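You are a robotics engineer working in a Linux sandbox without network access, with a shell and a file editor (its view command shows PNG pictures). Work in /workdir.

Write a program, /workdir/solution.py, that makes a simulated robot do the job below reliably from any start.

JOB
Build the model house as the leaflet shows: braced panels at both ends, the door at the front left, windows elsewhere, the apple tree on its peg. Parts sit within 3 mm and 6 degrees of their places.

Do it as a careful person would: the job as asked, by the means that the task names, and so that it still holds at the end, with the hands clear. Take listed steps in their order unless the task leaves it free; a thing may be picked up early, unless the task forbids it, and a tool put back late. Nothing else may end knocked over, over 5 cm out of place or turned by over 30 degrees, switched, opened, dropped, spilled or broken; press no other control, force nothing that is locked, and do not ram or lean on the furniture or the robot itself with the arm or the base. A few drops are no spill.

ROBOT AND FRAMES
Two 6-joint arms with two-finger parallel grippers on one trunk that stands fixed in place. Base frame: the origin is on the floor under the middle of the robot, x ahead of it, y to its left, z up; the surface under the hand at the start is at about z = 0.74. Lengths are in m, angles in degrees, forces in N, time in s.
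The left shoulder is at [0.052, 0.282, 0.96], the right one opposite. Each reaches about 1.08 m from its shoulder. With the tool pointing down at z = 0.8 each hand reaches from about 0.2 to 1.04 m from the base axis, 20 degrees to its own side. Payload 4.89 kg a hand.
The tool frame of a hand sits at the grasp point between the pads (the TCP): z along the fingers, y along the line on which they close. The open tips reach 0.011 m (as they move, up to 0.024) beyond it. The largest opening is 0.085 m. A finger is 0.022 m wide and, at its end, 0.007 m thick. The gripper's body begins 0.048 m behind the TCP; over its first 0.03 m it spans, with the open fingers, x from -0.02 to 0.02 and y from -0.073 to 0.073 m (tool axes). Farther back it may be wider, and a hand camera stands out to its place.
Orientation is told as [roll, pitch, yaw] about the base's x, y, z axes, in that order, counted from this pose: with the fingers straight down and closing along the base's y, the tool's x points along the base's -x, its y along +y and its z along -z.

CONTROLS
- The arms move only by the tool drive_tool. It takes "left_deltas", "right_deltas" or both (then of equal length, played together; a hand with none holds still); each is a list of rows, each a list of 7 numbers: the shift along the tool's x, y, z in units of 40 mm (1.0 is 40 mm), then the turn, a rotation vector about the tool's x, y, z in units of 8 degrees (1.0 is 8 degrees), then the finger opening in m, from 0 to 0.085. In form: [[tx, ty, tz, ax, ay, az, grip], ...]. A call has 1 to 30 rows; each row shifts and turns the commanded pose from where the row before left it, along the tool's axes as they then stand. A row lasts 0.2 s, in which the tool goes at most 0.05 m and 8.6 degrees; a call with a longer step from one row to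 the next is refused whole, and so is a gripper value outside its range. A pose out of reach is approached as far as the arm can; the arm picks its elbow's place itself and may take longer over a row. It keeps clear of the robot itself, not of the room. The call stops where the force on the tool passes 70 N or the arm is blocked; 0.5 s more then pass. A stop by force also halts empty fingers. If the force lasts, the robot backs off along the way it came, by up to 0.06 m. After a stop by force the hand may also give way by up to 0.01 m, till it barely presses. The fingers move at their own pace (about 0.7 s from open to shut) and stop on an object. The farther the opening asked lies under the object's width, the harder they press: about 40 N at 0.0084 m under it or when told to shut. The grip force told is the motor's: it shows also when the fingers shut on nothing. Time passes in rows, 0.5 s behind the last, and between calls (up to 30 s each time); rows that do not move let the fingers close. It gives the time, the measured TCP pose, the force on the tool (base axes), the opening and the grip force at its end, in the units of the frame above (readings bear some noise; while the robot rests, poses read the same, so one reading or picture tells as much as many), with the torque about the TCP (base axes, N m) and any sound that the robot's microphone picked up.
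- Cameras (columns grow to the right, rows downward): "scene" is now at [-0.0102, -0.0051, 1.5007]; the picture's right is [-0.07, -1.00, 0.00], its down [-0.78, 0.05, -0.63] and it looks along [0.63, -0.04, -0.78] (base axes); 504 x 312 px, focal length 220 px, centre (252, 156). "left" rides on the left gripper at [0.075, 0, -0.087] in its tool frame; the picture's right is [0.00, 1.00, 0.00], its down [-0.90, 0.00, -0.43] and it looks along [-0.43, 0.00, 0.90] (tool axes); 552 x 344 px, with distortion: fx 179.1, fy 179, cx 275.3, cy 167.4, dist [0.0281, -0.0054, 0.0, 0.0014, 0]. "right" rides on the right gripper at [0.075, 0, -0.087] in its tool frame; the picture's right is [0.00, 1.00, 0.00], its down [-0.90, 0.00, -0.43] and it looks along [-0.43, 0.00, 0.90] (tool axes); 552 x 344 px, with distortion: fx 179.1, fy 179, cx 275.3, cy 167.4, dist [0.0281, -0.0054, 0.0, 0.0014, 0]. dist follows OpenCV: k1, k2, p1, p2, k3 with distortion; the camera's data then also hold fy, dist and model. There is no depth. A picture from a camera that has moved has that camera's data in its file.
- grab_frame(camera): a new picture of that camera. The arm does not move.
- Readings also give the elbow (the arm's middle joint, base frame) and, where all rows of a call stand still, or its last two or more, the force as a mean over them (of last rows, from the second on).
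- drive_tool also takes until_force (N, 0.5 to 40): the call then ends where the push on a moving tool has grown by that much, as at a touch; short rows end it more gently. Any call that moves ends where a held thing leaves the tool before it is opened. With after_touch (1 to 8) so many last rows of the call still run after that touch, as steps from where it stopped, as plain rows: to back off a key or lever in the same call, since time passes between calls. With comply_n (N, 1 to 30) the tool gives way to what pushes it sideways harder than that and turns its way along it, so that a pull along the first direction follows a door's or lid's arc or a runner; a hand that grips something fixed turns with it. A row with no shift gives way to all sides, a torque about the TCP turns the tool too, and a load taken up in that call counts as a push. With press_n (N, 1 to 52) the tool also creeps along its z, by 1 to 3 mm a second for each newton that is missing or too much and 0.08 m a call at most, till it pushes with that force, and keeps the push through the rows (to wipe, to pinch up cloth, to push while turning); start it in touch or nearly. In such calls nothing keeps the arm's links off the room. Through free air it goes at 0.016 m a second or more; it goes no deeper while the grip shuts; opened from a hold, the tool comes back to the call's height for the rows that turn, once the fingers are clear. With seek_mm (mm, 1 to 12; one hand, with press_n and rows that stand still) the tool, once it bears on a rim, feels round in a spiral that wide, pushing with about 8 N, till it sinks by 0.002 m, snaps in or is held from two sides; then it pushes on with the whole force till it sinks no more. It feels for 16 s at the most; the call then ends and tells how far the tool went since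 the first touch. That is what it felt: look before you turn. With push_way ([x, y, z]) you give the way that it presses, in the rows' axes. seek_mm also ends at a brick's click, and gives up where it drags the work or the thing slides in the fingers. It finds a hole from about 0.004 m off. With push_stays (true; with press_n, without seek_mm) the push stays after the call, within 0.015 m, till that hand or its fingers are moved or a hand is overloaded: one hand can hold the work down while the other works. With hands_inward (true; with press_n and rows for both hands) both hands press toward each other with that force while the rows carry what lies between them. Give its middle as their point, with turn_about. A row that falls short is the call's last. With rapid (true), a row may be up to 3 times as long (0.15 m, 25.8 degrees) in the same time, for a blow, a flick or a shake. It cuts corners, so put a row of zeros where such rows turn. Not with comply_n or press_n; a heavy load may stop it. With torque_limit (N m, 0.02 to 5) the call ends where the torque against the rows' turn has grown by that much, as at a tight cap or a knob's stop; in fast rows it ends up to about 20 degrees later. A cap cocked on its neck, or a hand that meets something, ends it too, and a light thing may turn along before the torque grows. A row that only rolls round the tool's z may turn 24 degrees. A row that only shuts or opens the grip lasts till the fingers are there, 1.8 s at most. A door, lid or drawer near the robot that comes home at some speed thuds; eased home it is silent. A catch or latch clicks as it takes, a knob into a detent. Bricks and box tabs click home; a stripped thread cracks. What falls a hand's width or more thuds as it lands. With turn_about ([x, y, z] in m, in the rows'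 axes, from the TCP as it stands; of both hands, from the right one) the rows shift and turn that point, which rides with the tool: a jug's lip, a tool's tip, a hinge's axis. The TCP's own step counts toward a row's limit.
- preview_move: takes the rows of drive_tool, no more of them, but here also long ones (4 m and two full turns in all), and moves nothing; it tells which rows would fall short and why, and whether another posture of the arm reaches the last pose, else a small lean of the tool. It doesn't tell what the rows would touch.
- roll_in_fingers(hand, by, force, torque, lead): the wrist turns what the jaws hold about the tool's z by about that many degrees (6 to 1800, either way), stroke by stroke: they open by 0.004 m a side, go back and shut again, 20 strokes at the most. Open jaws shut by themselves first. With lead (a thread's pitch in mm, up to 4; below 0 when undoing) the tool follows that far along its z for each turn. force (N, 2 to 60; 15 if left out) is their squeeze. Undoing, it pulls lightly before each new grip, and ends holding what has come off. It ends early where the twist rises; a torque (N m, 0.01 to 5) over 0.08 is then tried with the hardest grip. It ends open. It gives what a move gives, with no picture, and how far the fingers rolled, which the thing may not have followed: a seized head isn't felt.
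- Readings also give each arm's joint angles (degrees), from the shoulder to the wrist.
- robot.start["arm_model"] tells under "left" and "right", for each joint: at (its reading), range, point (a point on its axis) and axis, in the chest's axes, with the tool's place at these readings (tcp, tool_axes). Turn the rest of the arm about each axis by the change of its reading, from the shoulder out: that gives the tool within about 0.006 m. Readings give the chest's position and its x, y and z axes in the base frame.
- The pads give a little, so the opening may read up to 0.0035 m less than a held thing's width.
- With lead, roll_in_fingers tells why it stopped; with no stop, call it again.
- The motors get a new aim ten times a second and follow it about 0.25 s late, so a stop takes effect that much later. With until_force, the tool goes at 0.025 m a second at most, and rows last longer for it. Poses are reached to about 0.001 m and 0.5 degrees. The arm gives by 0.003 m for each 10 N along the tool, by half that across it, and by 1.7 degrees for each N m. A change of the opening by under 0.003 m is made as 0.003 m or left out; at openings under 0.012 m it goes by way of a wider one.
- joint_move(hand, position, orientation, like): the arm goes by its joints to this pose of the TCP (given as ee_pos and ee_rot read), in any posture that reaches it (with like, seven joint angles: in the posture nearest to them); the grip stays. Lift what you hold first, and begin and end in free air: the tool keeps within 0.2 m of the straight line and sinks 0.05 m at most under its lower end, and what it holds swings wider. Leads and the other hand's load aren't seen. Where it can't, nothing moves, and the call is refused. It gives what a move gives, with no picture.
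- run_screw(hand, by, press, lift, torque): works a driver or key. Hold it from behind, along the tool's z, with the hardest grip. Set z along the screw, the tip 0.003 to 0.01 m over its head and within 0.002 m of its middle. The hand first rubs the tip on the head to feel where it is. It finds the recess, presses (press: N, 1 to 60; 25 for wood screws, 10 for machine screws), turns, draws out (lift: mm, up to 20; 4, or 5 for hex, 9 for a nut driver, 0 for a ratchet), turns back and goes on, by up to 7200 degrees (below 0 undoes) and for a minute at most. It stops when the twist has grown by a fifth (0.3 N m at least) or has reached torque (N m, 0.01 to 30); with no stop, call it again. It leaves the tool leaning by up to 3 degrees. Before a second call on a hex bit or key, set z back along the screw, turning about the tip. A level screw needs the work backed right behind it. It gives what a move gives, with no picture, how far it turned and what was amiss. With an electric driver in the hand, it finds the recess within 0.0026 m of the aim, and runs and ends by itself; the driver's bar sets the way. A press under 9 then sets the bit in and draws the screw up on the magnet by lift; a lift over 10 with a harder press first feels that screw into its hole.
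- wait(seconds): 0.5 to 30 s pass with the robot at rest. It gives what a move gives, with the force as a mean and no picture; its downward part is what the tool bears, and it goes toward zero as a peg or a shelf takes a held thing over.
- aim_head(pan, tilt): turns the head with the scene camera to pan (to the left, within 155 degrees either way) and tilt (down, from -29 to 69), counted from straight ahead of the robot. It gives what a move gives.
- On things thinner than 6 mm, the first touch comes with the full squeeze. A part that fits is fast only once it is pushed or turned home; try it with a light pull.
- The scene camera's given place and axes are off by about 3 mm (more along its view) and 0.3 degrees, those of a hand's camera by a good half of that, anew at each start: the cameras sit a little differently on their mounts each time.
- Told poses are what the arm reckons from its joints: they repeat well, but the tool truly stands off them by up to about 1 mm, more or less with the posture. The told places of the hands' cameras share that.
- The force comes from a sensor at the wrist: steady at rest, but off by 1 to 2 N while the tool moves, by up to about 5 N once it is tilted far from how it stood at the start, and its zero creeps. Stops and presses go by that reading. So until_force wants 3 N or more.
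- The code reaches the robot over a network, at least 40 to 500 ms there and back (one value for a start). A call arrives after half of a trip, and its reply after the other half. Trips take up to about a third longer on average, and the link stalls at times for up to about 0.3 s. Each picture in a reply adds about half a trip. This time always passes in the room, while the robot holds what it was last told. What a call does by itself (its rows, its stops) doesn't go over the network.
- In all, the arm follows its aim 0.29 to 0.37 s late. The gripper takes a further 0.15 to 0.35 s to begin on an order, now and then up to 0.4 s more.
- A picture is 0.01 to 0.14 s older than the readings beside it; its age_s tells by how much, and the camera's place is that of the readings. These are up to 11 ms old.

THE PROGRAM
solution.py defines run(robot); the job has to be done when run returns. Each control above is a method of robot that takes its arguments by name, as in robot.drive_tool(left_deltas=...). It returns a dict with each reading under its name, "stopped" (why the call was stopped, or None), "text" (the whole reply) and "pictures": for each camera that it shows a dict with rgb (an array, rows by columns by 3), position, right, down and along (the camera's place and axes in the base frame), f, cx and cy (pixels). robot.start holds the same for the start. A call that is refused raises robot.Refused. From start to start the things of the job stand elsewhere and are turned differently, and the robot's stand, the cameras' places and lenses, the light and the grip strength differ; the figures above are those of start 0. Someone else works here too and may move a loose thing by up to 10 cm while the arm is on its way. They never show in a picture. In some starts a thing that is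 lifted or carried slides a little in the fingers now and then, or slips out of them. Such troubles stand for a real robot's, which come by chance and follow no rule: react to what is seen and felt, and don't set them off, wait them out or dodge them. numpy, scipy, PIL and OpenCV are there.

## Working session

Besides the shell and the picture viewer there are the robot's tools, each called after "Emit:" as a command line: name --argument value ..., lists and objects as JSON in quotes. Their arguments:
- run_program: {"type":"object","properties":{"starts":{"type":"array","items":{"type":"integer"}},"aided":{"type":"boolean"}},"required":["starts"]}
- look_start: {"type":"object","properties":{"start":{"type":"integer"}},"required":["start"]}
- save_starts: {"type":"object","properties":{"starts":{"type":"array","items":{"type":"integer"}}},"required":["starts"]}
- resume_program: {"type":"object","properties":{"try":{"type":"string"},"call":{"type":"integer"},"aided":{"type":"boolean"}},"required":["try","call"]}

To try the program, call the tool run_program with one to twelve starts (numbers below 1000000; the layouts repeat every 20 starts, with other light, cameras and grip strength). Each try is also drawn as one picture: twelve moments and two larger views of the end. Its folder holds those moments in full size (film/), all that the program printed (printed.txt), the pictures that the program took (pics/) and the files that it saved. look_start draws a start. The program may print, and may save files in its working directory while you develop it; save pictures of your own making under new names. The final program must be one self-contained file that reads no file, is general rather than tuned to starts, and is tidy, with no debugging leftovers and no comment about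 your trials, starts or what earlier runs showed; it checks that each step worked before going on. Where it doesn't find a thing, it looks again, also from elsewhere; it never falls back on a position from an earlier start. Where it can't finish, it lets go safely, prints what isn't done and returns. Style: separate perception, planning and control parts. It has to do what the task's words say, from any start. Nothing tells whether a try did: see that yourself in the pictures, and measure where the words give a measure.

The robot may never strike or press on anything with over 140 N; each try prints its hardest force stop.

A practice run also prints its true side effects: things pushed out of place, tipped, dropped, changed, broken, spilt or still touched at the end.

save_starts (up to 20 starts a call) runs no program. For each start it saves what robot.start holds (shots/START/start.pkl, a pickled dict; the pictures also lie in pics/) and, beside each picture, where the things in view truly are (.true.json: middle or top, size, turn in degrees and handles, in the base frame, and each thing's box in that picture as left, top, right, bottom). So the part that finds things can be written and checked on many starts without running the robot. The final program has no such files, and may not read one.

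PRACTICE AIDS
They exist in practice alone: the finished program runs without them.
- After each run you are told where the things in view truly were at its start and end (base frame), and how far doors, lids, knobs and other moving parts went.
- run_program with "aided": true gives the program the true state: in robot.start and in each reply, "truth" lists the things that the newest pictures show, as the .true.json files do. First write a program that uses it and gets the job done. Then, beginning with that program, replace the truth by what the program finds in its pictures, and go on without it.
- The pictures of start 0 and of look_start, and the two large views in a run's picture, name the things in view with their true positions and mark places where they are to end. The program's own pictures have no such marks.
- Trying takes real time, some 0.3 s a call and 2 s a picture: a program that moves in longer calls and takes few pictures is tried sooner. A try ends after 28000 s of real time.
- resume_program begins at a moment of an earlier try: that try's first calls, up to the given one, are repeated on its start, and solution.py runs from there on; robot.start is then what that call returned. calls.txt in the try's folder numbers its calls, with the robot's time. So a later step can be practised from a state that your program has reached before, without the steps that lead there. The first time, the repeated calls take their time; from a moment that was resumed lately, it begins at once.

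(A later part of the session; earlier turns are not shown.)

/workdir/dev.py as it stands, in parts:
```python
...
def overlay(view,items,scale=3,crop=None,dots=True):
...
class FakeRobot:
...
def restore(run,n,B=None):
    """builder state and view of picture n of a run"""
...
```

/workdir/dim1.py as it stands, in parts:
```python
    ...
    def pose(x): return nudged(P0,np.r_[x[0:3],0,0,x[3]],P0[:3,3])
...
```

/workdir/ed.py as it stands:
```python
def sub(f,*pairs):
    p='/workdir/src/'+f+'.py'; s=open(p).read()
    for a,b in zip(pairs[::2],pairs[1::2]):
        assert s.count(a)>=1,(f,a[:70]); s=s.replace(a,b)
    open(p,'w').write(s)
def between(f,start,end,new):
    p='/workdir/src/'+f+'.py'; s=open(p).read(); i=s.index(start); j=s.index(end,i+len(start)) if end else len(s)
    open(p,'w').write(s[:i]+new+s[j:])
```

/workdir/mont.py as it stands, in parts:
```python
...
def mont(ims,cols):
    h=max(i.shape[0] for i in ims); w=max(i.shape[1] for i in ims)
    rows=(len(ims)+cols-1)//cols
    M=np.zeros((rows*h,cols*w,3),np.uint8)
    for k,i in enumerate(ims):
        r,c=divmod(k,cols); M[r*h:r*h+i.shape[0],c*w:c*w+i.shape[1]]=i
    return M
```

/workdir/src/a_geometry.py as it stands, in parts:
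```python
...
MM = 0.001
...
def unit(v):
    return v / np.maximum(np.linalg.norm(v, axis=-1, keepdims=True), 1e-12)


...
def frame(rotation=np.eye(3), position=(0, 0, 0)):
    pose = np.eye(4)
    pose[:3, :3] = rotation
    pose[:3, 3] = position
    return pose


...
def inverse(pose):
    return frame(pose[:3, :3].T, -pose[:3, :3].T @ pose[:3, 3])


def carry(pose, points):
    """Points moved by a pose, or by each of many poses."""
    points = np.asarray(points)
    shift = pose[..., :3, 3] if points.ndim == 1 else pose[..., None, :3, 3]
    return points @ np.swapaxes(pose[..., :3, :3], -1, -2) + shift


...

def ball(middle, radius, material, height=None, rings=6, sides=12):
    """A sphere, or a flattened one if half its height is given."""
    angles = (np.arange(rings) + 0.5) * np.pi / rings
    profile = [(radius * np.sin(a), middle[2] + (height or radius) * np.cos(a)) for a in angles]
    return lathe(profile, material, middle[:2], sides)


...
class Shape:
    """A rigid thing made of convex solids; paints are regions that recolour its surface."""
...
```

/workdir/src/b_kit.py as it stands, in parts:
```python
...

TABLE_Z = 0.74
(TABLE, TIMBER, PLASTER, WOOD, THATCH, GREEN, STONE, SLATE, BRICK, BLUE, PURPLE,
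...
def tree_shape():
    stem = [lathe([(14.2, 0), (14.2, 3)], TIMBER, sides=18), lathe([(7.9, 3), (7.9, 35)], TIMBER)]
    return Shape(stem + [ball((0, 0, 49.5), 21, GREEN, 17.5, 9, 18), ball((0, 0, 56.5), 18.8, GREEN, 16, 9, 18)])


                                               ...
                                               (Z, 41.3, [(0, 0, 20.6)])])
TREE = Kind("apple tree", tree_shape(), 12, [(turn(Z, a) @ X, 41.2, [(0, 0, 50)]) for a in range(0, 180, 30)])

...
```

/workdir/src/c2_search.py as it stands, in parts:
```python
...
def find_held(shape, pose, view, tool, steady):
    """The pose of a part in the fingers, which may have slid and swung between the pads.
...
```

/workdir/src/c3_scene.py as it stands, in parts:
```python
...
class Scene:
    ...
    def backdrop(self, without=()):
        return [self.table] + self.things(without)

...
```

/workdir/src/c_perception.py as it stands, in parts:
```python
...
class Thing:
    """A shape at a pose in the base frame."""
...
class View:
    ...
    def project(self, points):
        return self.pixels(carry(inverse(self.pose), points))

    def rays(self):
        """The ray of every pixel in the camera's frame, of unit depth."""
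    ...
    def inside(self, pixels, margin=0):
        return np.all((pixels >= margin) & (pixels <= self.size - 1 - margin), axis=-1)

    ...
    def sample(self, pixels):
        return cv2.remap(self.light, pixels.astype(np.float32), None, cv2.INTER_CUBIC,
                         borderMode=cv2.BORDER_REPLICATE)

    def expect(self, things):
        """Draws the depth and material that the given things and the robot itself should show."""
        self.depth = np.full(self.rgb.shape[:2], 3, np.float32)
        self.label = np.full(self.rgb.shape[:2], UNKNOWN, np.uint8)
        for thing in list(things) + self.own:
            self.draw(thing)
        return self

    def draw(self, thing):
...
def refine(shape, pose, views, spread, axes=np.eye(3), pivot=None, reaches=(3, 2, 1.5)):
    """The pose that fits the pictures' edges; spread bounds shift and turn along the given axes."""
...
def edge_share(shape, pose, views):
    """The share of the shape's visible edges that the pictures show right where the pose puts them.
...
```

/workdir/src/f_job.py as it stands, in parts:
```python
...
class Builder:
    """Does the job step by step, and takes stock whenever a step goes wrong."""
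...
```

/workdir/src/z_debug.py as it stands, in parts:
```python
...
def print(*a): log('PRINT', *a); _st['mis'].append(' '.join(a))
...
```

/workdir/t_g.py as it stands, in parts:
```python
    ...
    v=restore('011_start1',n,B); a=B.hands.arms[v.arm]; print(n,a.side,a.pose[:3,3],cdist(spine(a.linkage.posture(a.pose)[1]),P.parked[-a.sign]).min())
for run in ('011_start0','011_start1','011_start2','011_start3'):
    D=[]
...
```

View /workdir/runs/012_start0/film.png

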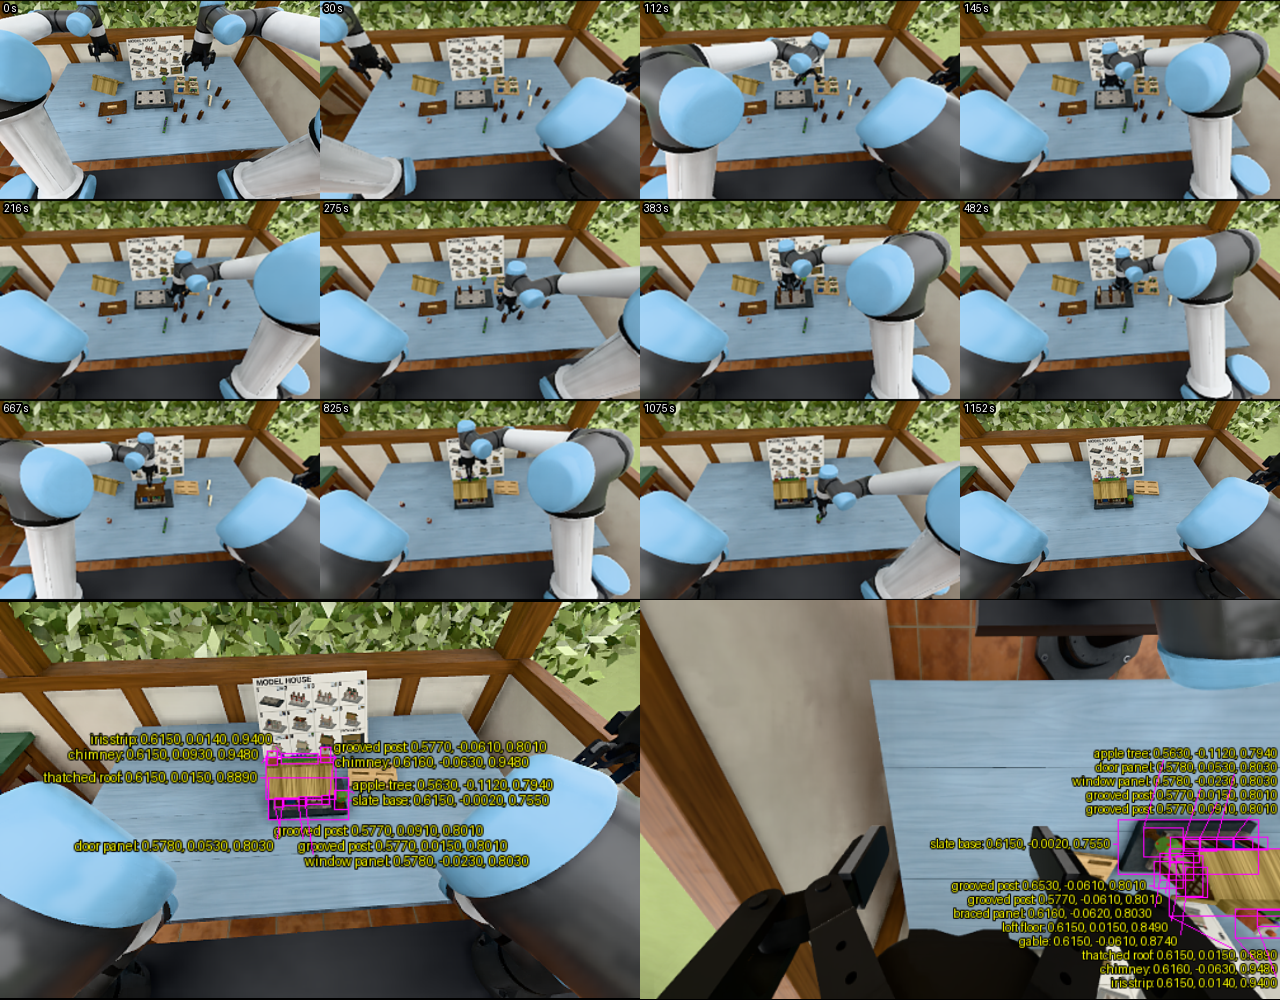

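```bash
cd /workdir; awk '$1>915' runs/012_start0/log.txt | grep -v "follow base" | cut -c1-200 | head -70; for s in 1 4 6; do echo == $s; grep -A12 "DO install 19" runs/012_start$s/log.txt | cut -c1-200; done
```

```text
 925.8   follow apple tree True p127 d[0.7 0.3 0.0|0.0 0.0 0.0] [0.91 1.78] e0.70 
 936.4   SLID p128 [ 0.32  0.24 -3.1 ] [-0.04  0.08  0.  ] w0.0416 [0.54 0.88] e0.43 
 940.7   lower d[0.2 0.4 14.1|0.2 0.0 -0.0] F [0.7, -0.2, 1.9] [0.02, 0.16, 0.02]
 941.8   held p129 [0. 0. 0.] [-0.  0. -0.] w0.0416 [0.54 0.88] e0.42 
 945.7   lower d[0.3 0.1 14.1|-0.1 0.1 -0.3] F [0.8, 0.5, 1.0] [-0.06, 0.13, 0.04]
 946.7   held p130 [-0. -0. -0.] [-0. -0.  0.] w0.0412 [0.54 0.88] e0.45 
 950.8   lower d[0.1 0.4 13.9|-0.2 0.1 -0.3] F [1.3, -0.5, 1.5] [0.04, 0.17, 0.04]
 951.8   held p131 [ 0. -0.  0.] [-0. -0.  0.] w0.0412 [0.54 0.88] e0.44 
 956.0   lower d[-0.2 -0.1 13.8|-0.1 0.1 0.3] F [0.8, 0.0, 1.0] [0.02, 0.12, 0.04]
 957.0   held p132 [ 0. -0.  0.] [-0. -0.  0.] w0.0412 [0.54 0.88] e0.42 
 961.1   lower d[-0.1 0.1 14.1|-0.2 0.1 0.3] F [0.9, 0.2, 1.6] [-0.04, 0.18, 0.03]
 962.1   held p133 [0. 0. 0.] [-0. -0.  0.] w0.0412 [0.52 0.88] e0.44 
 966.4   lower d[-0.0 0.1 14.2|-0.1 0.0 0.4] F [0.7, -0.1, 1.5] [0.04, 0.14, 0.01]
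 967.5   held p134 [ 0. -0.  0.] [-0.  0. -0.] w0.0412 [0.51 0.88] e0.41 
 971.2   lower d[0.0 0.5 14.0|0.4 0.0 0.4] F [1.0, 0.1, 1.2] [0.02, 0.2, 0.02]
 972.3   held p135 [-0. -0. -0.] [ 0. -0. -0.] w0.0412 [0.52 0.88] e0.44 
 976.3   lower d[0.1 0.1 14.1|-0.1 0.0 -0.2] F [1.1, -0.1, 0.2] [0.02, 0.18, 0.03]
 977.3   held p136 [ 0. -0.  0.] [-0. -0. -0.] w0.0412 [0.53 0.88] e0.40 
 981.4   lower d[-0.1 0.5 14.2|-0.1 0.0 0.2] F [0.8, -0.1, 1.2] [-0.02, 0.16, 0.03]
 982.4   held p137 [0. 0. 0.] [-0. -0. -0.] w0.0412 [0.51 0.88] e0.35 
 986.5   lower d[0.1 0.2 14.0|-0.1 0.0 -0.2] F [0.9, 0.4, 1.6] [-0.05, 0.18, 0.01]
 987.5   held p138 [-0.  0. -0.] [-0. -0. -0.] w0.0412 [0.53 0.88] e0.44 
 991.9   lower d[0.0 -0.2 13.7|-0.1 0.0 -0.2] F [1.2, 0.6, 0.8] [-0.09, 0.19, 0.01]
 992.9   held p139 [ 0. -0.  0.] [-0.  0.  0.] w0.0412 [0.52 0.88] e0.42 
 997.0   lower d[0.5 0.1 13.9|-0.1 0.0 -0.1] F [0.9, 0.8, 1.1] [-0.1, 0.14, 0.02]
 998.0   held p140 [ 0. -0.  0.] [-0.  0.  0.] w0.0412 [0.51 0.88] e0.38 
1002.0   lower d[0.2 0.8 13.7|-0.1 0.0 -0.2] F [1.1, 0.5, 1.2] [-0.05, 0.17, 0.02]
1003.0   held p141 [-0.  0. -0.] [-0. -0.  0.] w0.0412 [0.53 0.88] e0.45 
1007.2   lower d[-0.1 0.4 13.8|-0.1 0.0 -0.0] F [0.9, 0.0, 0.6] [0.02, 0.16, 0.02]
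1008.2   held p142 [-0. -0. -0.] [ 0.  0. -0.] w0.0412 [0.54 0.88] e0.38 
1012.4   lower d[-0.5 -0.5 14.1|-0.1 0.0 -0.2] F [1.0, 0.5, 1.5] [-0.07, 0.22, 0.02]
1013.5   held p143 [-0.  0. -0.] [-0. -0. -0.] w0.0412 [0.55 0.88] e0.41 
1017.6   lower d[1.3 0.3 12.2|-0.1 -0.3 -0.1] F [2.2, 0.2, 0.5] [-0.07, 0.15, 0.03]
1018.7 PRINT Looking again: the apple tree does not go into its place.
1022.2   held p144 [ 0.12 -0.1  -0.07] [-0.01  0.07  0.  ] w0.0412 [0.49 0.88] e0.43 
1052.8   follow rack True p148 d[-0.8 2.5 0.0|0.0 0.0 -0.1] [3.1  3.26] e0.84 
1052.8   follow apple tree True p148 d[-4.5 -0.5 0.0|0.0 0.0 0.0] [2.06 3.73] e0.83 
1052.8 DO install 19 apple tree right g[ 0.  0. 70.] w41 lean 0>0  p148 real 1281
1074.6   follow apple tree True p151 d[-0.5 -0.1 0.0|0.0 0.0 0.0] [0.94 1.78] e0.65 
1083.7   held p152 [-0.42  0.19 -0.31] [-0.02 -0.03  0.  ] w0.0416 [0.34 0.35] e0.56 
1088.4   lower d[-0.8 0.1 10.3|0.1 0.3 0.0] F [0.6, 0.2, 0.0] [-0.05, 0.19, 0.02]
1089.4   held p153 [ 0.54  0.08 -1.33] [-0.01  0.19 -0.  ] w0.0416 [0.3  0.31] e0.65 
1093.6   lower d[-0.2 0.3 11.4|-0.1 0.4 0.0] F [-0.1, 0.5, -0.8] [-0.02, 0.27, 0.02]
1094.7   held p154 [0.36 0.   0.41] [-0.    0.13  0.  ] w0.0416 [0.27 0.28] e0.65 
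1098.8   lower d[1.0 1.1 13.0|0.4 -0.3 0.0] F [0.6, 0.2, 1.3] [-0.02, 0.13, 0.03]
1099.9   held p155 [ 0.55  0.16 -0.75] [-0.01  0.16 -0.  ] w0.0416 [0.27 0.29] e0.68 
1107.1    CALL 515 ['press_n', 'comply_n']   
1107.1   lower d[-0.9 0.2 2.1|-0.1 0.2 0.0] F [-0.7, -0.4, 7.7] [-0.03, 0.2, 0.02]
1109.2   held p156 [ 0. -0.  0.] [ 0.  0. -0.] w0.0416 [0.3  0.31] e0.62 
1113.3   lower d[-0.0 -0.6 13.0|0.0 0.3 0.0] F [0.7, 0.3, 0.3] [-0.01, 0.21, 0.01]
1114.3   held p157 [0. 0. 0.] [-0.  0.  0.] w0.0416 [0.28 0.29] e0.58 
1119.3   lower d[-0.3 0.6 1.9|-0.1 -0.3 0.0] F [1.1, 0.3, 1.4] [-0.01, 0.19, 0.02]
1121.8   follow apple tree True p158 d[-1.8 -1.7 0.0|0.0 0.0 0.0] [0.21 0.24] e0.81 
1143.7   follow roof True p162 d[0.4 -0.6 0.0|0.0 0.0 -0.2] [2.87 3.09] e0.69 
1143.7   follow ridge strip True p162 d[-0.1 0.9 0.0|0.0 0.0 -0.1] [2.83 3.62] e0.73 
1143.7   follow chimney True p162 d[-0.1 0.0 0.0|0.0 0.0 1.3] [2.84 3.7 ] e0.77 
1143.7   follow chimney True p162 d[0.3 0.2 0.0|0.0 0.0 -0.2] [2.58 3.32] e0.71 
1143.7   follow apple tree True p162 d[0.4 2.3 0.0|0.0 0.0 0.0] [1.29 1.98] e0.73 
1143.7 FINAL po:1.0/1 po:0.5/0 po:0.3/1 po:0.1/0 po:0.0/0 po:0.6/0 br:0.9/0 br:1.1/0 wi:0.5/0 wi:0.4/1 wi:1.3/0 do:0.7/0 lo:0.1/0 ga:0.9/0 ga:0.8/0 ro:0.5/0 ri:0.9/0 ch:1.2/0 ch:0.9/0 ap:1.5/0
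1143.7 PRINT The house is built.
== 1
 937.3 DO install 19 apple tree right g[ 0.  0. 70.] w41 lean 0>0  p135 real 1097
 953.3   follow base True p136 d[-1.3 1.1 0.0|0.0 0.0 0.0] [0.46 0.49] e0.75 TRUE [-0.3 -0.9  0. ] y-0 t0
 961.4   follow apple tree True p138 d[-1.8 -1.2 0.0|0.0 0.0 0.0] [1.1  1.77] e0.70 
 971.3   held p139 [-0.2  -0.2  -0.76] [ 0.1   0.17 -0.  ] w0.0415 [0.58 0.87] e0.61 
 971.3   follow base True p139 d[0.4 0.3 0.0|0.0 0.0 -0.0] [0.31 0.36] e0.83 TRUE [-0.6 -0.5  0. ] y-0 t0
 975.5   lower d[-0.5 0.1 11.4|-0.0 0.0 -0.0] F [-0.6, -0.5, -0.6] [0.06, -0.07, -0.01]
 976.4   held p140 [-0.  0. -0.] [-0.  0. -0.] w0.0415 [0.57 0.87] e0.56 
 976.4   follow base True p140 d[-0.1 -0.2 0.0|0.0 0.0 -0.0] [0.32 0.37] e0.84 TRUE [-0.4 -0.6  0. ] y0 t0
 980.7   lower d[-0.8 0.4 0.4|-0.0 0.0 0.0] F [-0.2, -0.2, 0.9] [0.01, 0.01, 0.01]
 983.2   follow base True p141 d[0.3 -0.3 0.0|0.0 0.0 0.1] [0.32 0.4 ] e0.89 TRUE [-0.2 -0.3  0. ] y-0 t0
 983.2   follow apple tree True p141 d[0.1 -0.8 0.0|0.0 0.0 0.0] [0.54 0.89] e0.79 
1010.4   follow base True p145 d[0.6 0.2 0.0|0.0 0.0 0.2] [1.27 1.56] e0.94 TRUE [-0.4  0.3  0. ] y-0 t0
1010.4   follow roof True p145 d[0.0 -0.8 0.0|0.0 0.0 -0.2] [2.84 3.01] e0.80 
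== 4
1004.0 DO install 19 apple tree left g[ 0.  0. 70.] w41 lean 0>0  p132 real 1161
1013.1   follow base True p133 d[-0.6 0.3 0.0|0.0 0.0 -0.0] [0. 0.] e0.83 TRUE [-0.4  0.8  0. ] y0 t0
1023.4   follow apple tree True p135 d[1.5 3.6 0.0|0.0 0.0 0.0] [1.04 1.76] e0.68 
1035.6   held p136 [ 0.53 -0.23 -2.28] [ 0.02  0.25 -0.  ] w0.0405 [0.33 0.37] e0.79 
1035.6   follow base True p136 d[0.0 0.0 0.0|0.0 0.0 0.0] [0. 0.] e0.50 TRUE [-0.4  0.8  0. ] y0 t0
1043.7    CALL 441 ['press_n', 'comply_n']   
1043.7   lower d[0.4 0.4 2.0|-0.1 -0.0 -0.3] F [0.9, 0.4, 6.3] [0.13, 0.08, 0.01]
1048.1   follow base True p137 d[0.0 0.0 0.0|0.0 0.0 0.0] [0. 0.] e0.50 TRUE [-0.4  0.8  0. ] y0 t0
1048.1   follow apple tree True p137 d[1.3 -1.3 0.0|0.0 0.0 0.0] [0.22 0.24] e0.80 
1086.0   follow base True p141 d[-0.4 -0.1 0.0|0.0 0.0 0.2] [1.22 1.57] e0.83 TRUE [-0.3  0.4  0. ] y0 t0
1086.0   follow roof True p141 d[-1.3 1.3 0.0|0.0 0.0 0.0] [2.9  3.04] e0.80 
1086.0   follow ridge strip True p141 d[0.1 0.9 0.0|0.0 0.0 -0.5] [3.11 3.76] e0.83 
1086.0   follow chimney True p141 d[-1.1 -0.7 0.0|0.0 0.0 -0.4] [3.17 3.78] e0.85 
== 6
 836.3 DO install 19 apple tree right g[ 0.  0. 70.] w41 lean 0>0  p125 real 1013
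 851.0   follow base True p126 d[-1.0 -0.4 0.0|0.0 0.0 0.3] [0.47 0.49] e0.95 TRUE [-0.1 -0.3  0. ] y-0 t0
 858.8   follow apple tree True p128 d[-0.7 1.1 0.0|0.0 0.0 0.0] [0.98 1.78] e0.61 
 868.7   held p129 [-0.09  0.05 -0.66] [0.01 0.2  0.  ] w0.0416 [0.54 0.88] e0.64 
 868.7   follow base True p129 d[0.0 -0.3 0.0|0.0 0.0 0.1] [0.33 0.36] e0.93 TRUE [ 0.2 -0.3  0. ] y-0 t0
 873.1   lower d[0.5 -0.0 1.2|-0.0 -0.2 -0.1] F [0.6, 0.3, 2.4] [-0.02, 0.12, 0.03]
 875.4   follow base True p130 d[0.2 0.2 0.0|0.0 0.0 0.1] [0.34 0.4 ] e0.95 TRUE [-0. -0.  0.] y-0 t0
 875.4   follow apple tree True p130 d[-0.5 -0.4 0.0|0.0 0.0 0.0] [0.46 0.89] e0.79 
 901.5   follow base True p134 d[0.3 0.4 0.0|0.0 0.0 0.0] [1.27 1.58] e0.85 TRUE [-0.4  0.3  0. ] y-0 t0
 901.5   follow roof True p134 d[-0.6 0.2 0.0|0.0 0.0 -0.4] [2.85 3.02] e0.79 
 901.5   follow ridge strip True p134 d[-0.4 -0.9 0.0|0.0 0.0 0.1] [3.13 3.8 ] e0.82 
 901.5   follow chimney True p134 d[0.1 -0.1 0.0|0.0 0.0 0.5] [2.81 3.26] e0.83 
 901.5   follow chimney True p134 d[-0.4 0.6 0.0|0.0 0.0 0.3] [3.18 3.79] e0.80 
```

```bash
cd /workdir; for s in 0 1 4 6; do awk '/DO /{if(n)printf "%s:%d ",nm,c; n=1; nm=$4; c=0} /lower/{c++} END{printf "%s:%d\n",nm,c}' runs/012_start$s/log.txt; done
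```

```text
0:1 1:1 2:0 2:1 3:1 4:1 5:1 6:1 7:1 8:1 9:1 10:1 11:1 12:1 13:1 14:1 15:1 16:1 17:1 18:1 19:16 19:6
0:1 1:1 2:2 3:1 4:1 5:1 6:1 7:1 8:1 9:1 10:1 11:1 12:1 13:1 14:1 15:0 15:1 16:1 17:2 18:2 19:2
0:2 1:1 2:0 2:1 3:2 4:1 5:5 6:1 7:1 8:1 9:1 10:1 11:2 12:1 13:1 14:1 15:1 16:1 17:2 18:1 19:1
0:2 1:1 2:2 3:2 4:1 5:2 6:1 7:1 8:1 9:1 10:1 11:1 12:1 13:1 14:1 15:1 16:1 17:1 18:1 19:1
```

```bash
cd /workdir; cat mont.py; cat > v/tr.py <<'E'
from dev import *
ims=[]
for run,ns in (('012_start0',(126,127,128,143,150,151,152,157)),('012_start4',(134,135,136,137)),('012_start6',(127,128,129,130))):
    B=Builder(FakeRobot(0))
    for n in ns:
        restore(run,n+1,B); nxt=B.scene.parts[19].pose; hold=[a.hold for a in B.hands.arms]
        v=restore(run,n,B); s=B.scene; t=s.parts[19]
        v.expect(s.backdrop([t]))
        ims.append(overlay(v,[(t.shape,t.pose)],3,100,True))
cv2.imwrite('v/a.png',np.vstack([np.hstack(ims[i:i+4]) for i in range(0,16,4)]))
E
PYTHONPATH=. python v/tr.py
```

```text
import cv2,numpy as np,sys
def mont(ims,cols):
    h=max(i.shape[0] for i in ims); w=max(i.shape[1] for i in ims)
    rows=(len(ims)+cols-1)//cols
    M=np.zeros((rows*h,cols*w,3),np.uint8)
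    for k,i in enumerate(ims):
        r,c=divmod(k,cols); M[r*h:r*h+i.shape[0],c*w:c*w+i.shape[1]]=i
    return MTraceback (most recent call last):
  File "/workdir/v/tr.py", line 1, in <module>
    from dev import *
  File "/workdir/dev.py", line 3, in <module>
    for _f in FILES: exec(compile(open(_f).read(),_f,'exec'))
                     ~~~~^^^^^^^^^^^^^^^^^^^^^^^^^^^^^^^^^^^^
  File "/workdir/src/a_geometry.py", line 13, in <module>
    import cv2
ModuleNotFoundError: No module named 'cv2'
```

View /workdir/v/a.png

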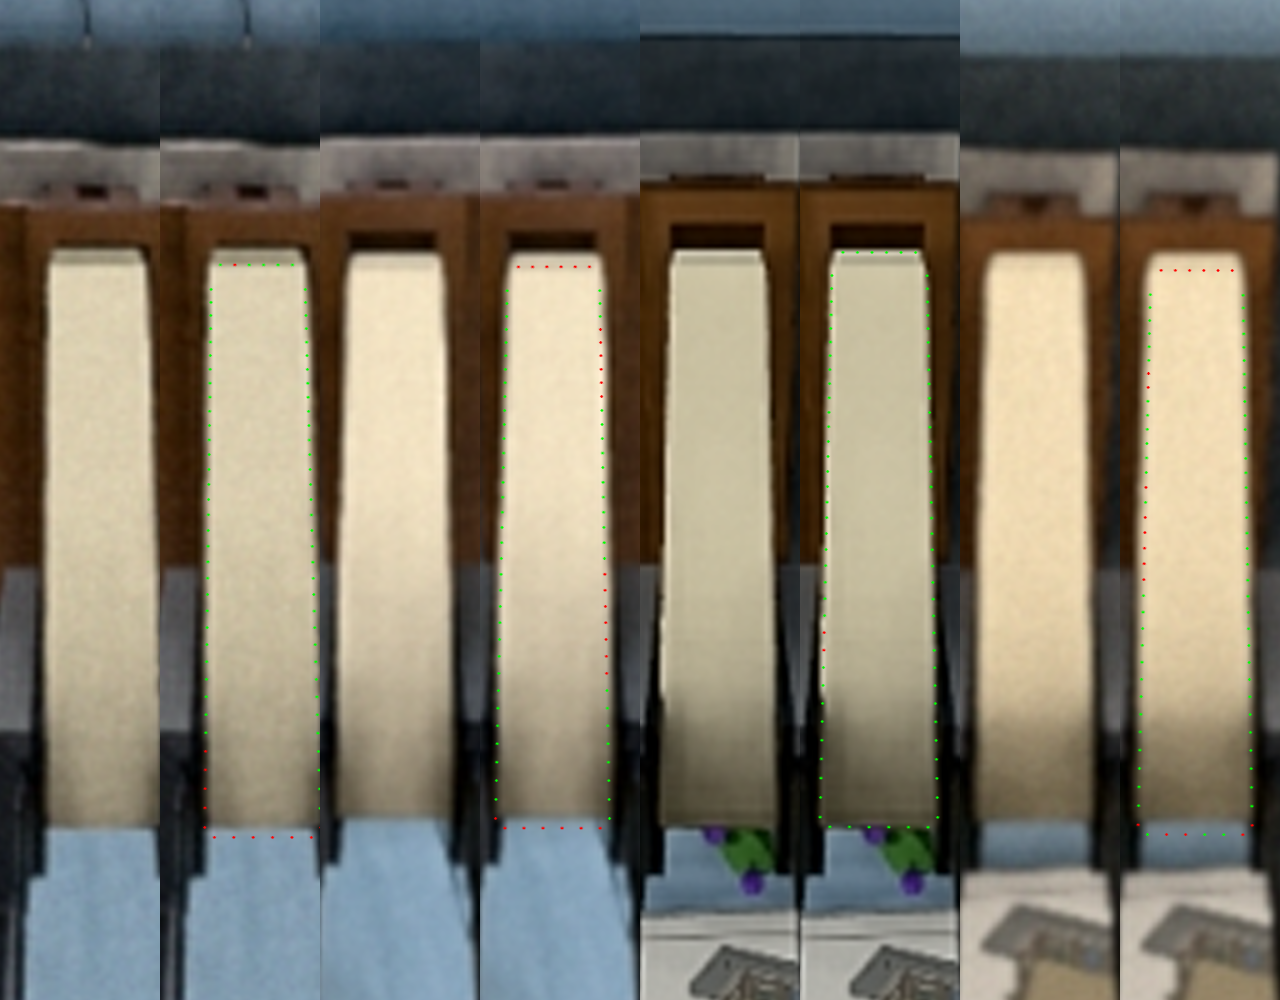

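```bash
cd /workdir; cp v/tr.py t_tree.py; python t_tree.py
```

```text
(no output)
```

View /workdir/v/a.png

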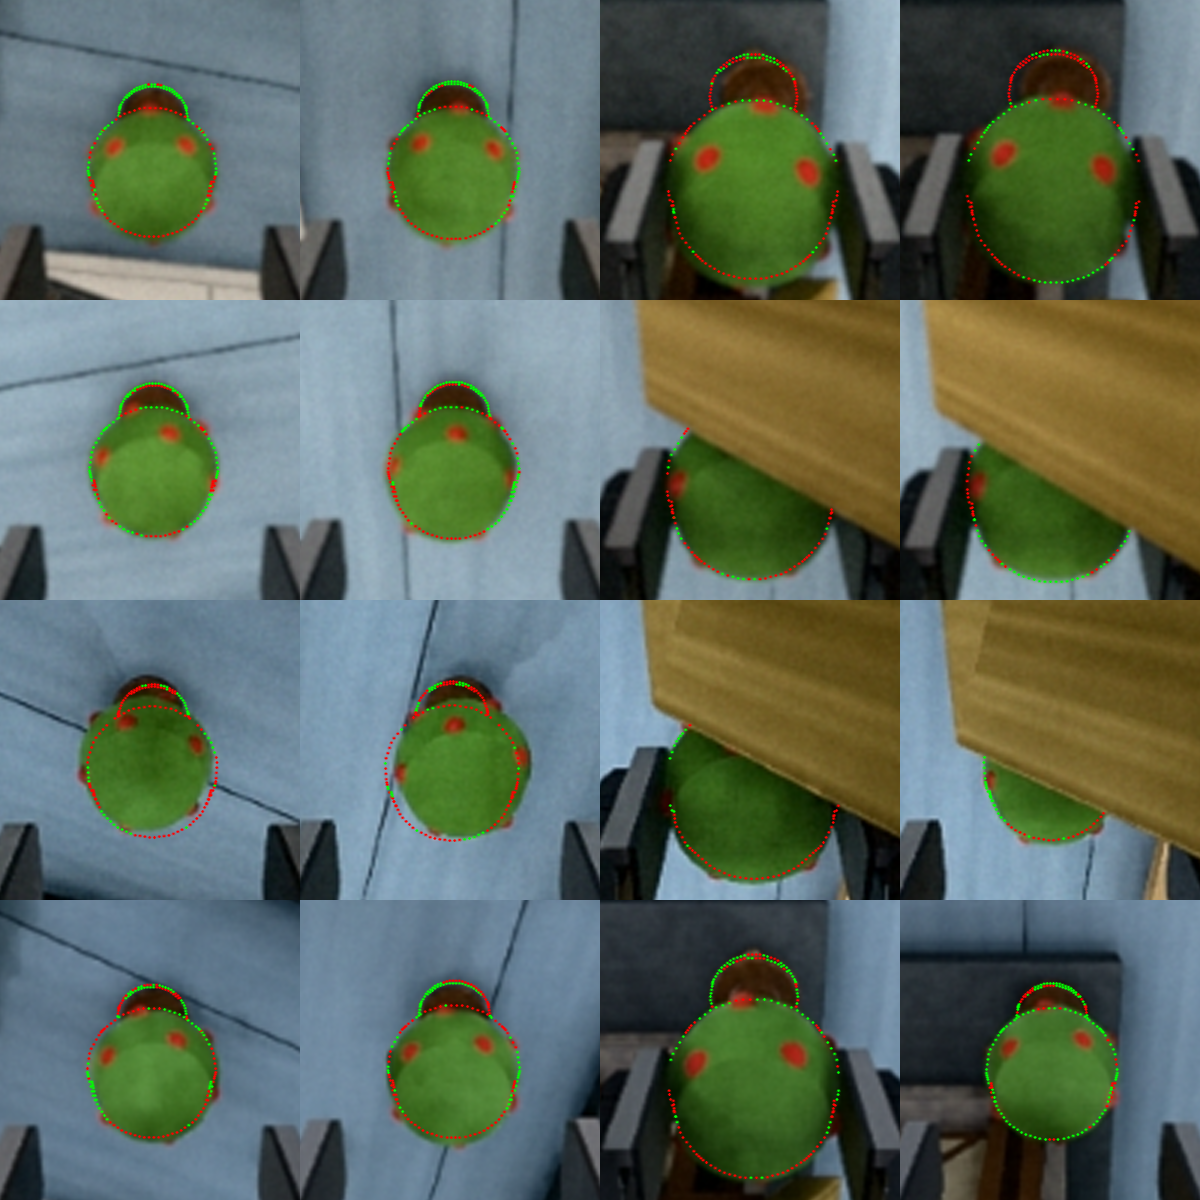

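```bash
cd /workdir; cat > t_tree2.py <<'E'
from dev import *
from scipy.optimize import least_squares
def contour(v,c):
    r=int(0.04*v.focal[0]/np.linalg.norm(v.pose[:3,3]-c))+4; p=v.project(c)
    if not v.inside(p,r): return None
    L=v.light; out=[]
    for a in np.radians(np.arange(0,360,4)):
        d=np.array([np.cos(a),np.sin(a)]); t=np.arange(0,r,0.25); line=p+t[:,None]*d
        col=v.sample(line[None])[0]; g=col[:,1]/(col[:,2]+0.004); rd=col[:,0]/(col[:,1]+0.004)
        outside=np.flatnonzero((g<1.3))
        if not len(outside) or outside[0]<12 or outside[0]>len(t)-10: continue
        k=outside[0]
        if rd[max(k-14,0):k+8].max()>1.0: continue
        lo,hi=col[k-9,2],col[k+7,2]
        if hi<3*lo: continue
        j=k-9+np.flatnonzero(col[k-9:k+8,2]>(lo+hi)/2)[0]
        s=((lo+hi)/2-col[j-1,2])/(col[j,2]-col[j-1,2]); out.append(p+(t[j-1]+0.25*s)*d)
    if len(out)<10: return None
    out=np.array(out); rays=cv2.remap(v.rays(),np.float32(out[None]),None,cv2.INTER_LINEAR)[0]
    return unit(rays@v.pose[:3,:3].T)
for run,ns in (('012_start0',(145,146,147,148,150,151)),('012_start0',(*range(1,23),126,127)),('012_start4',(*range(1,23),134,135)),('012_start6',(*range(1,23),127,128)),('012_start1',(*range(1,23),137,138))):
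    B=Builder(FakeRobot(0)); restore(run,ns[-1]+1,B); mounts=[a.mount for a in B.hands.arms]
    restore(run,ns[-1],B); t=B.scene.parts[19]; D=[];VV=[]
    for n in ns:
        v=restore(run,n); v.pose=v.told@mounts[v.arm]; v.expect(B.scene.backdrop([t])); VV.append(v)
    stem=Shape(TREE.shape.solids[:2]); 
    for v in VV: v.draw(Thing(Shape(TREE.shape.solids[2:]),t.pose))
    foot=refine(stem,t.pose,VV,[.003,.003,0,0,0,0],reaches=(5,3,2,1.5))
    for v in VV:
        r=contour(v,carry(foot,[0,0,.053]))
        if r is not None: D.append((v.pose[:3,3]-foot[:3,3],r))
    def res(x):
        o=[]
        for eye,r in D:
            m=[]
            for c,rad in ((x[:3],x[[3,3,4]]),(x[5:8],x[[8,8,9]])):
                e=(eye*1000-c)/rad; d=unit(r/rad); m.append((np.linalg.norm(np.cross(e,d),axis=1)-1)*rad[0])
            o.append(np.min(m,0)/np.linalg.norm(eye)*0.18)
        return np.concatenate(o)
    f=least_squares(res,[0,0,49.5,21,17.5,0,0,56.5,18.8,16],loss='soft_l1',f_scale=.3)
    print(run,len(D),'low',f.x[:5],'up',f.x[5:],'off %.1f'%np.linalg.norm(f.x[5:7]-f.x[:2]),'rms %.2f'%np.median(np.abs(f.fun)))
E
python t_tree2.py
```

```text
012_start0 6 low [-0.22 -0.04 51.52 21.01 11.71] up [-0.17  0.07 49.68 20.1  28.25] off 0.1 rms 0.15
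012_start0 17 low [-0.25  0.03 51.62 20.74 21.48] up [-0.22 -0.5  53.27 20.48 21.04] off 0.5 rms 0.22
012_start4 21 low [-0.57 -0.46 51.5  20.86 21.43] up [-0.34 -0.35 54.77 20.13 19.  ] off 0.2 rms 0.23
012_start6 17 low [-0.25  0.2  51.88 20.77 21.11] up [-0.15  0.25 52.6  20.42 22.77] off 0.1 rms 0.19
012_start1 16 low [ 0.26  0.52 51.55 20.76 22.03] up [ 0.3   0.57 58.39 19.42 13.94] off 0.1 rms 0.23
```

```bash
cd /workdir; python - <<'E'
from ed import *
sub('b_kit','''    return Shape(stem + [ball((0, 0, 49.5), 21, GREEN, 17.5, 9, 18), ball((0, 0, 56.5), 18.8, GREEN, 16, 9, 18)])''',
'''    return Shape(stem + [ball((0, 0, 51.7), 21.1, GREEN, rings=11, sides=20)])''',
'41.2, [(0, 0, 50)]','41.4, [(0, 0, 51.7)]',
'''def ball(middle, radius, material, height=None, rings=6, sides=12):''' if 0 else 'TABLE_Z = 0.74','TABLE_Z = 0.74')
sub('a_geometry','''def ball(middle, radius, material, height=None, rings=6, sides=12):
    """A sphere, or a flattened one if half its height is given."""
''','''def ball(middle, radius, material, rings=6, sides=12):
''','(height or radius) * np.cos(a)','radius * np.cos(a)')
E
cat > t_tree.py <<'E'
from dev import *
ims=[]
for run,ns in (('012_start0',(128,135,143,152)),('012_start1',(139,140)),('012_start6',(129,)),('012_start4',(136,)),('011_start2',()),):
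    B=Builder(FakeRobot(0))
    for n in ns:
        v=restore(run,n,B); s=B.scene; t=s.parts[19]; arm=B.hands.arms[v.arm]
        v.expect(s.backdrop([t])); 
        g=frame(arm.hold[:3,:3],[0,0,.070]); g[:3,:3]=np.diag([1,-1,-1.]); 
        p0=arm.pose@g
        p=find_held(t.shape,p0,v,arm.pose,np.array([0.4 * MM, 0.25 * MM, 0.4 * MM, 2, 2, 0.2]))
        h=inverse(arm.pose)@p
        print(run,n,h[:3,3]*1000,carry(h,[0,0,.0517])*1000,edge_share(t.shape,p,[v]))
        ims.append(overlay(v,[(t.shape,p)],3,100,True))
cv2.imwrite('v/a.png',mont(ims,4))
E
python t_tree.py
```

```text
012_start0 128 [-1.    2.89 69.72] [-0.56  0.52 18.08] 0.504444516396374
012_start0 135 [-1.35  3.22 69.7 ] [-0.64  0.61 18.07] 0.5408636022225063
012_start0 143 [-1.54  3.58 69.67] [-0.74  0.69 18.06] 0.5041658223400445
012_start0 152 [-0.17  1.15 70.08] [ 0.06  0.26 18.38] 0.6994886121737577
012_start1 139 [-0.09 -0.32 69.09] [-0.63 -0.07 17.39] 0.6321282846276496
012_start1 140 [-0.17  0.23 68.96] [-0.84  0.18 17.26] 0.6334541397482292
012_start6 129 [-0.12 -0.63 69.8 ] [-0.15 -0.03 18.1 ] 0.6504574977714014
012_start4 136 [-3.67 -1.93 69.22] [-1.07 -0.45 17.6 ] 0.8107005604410102
```

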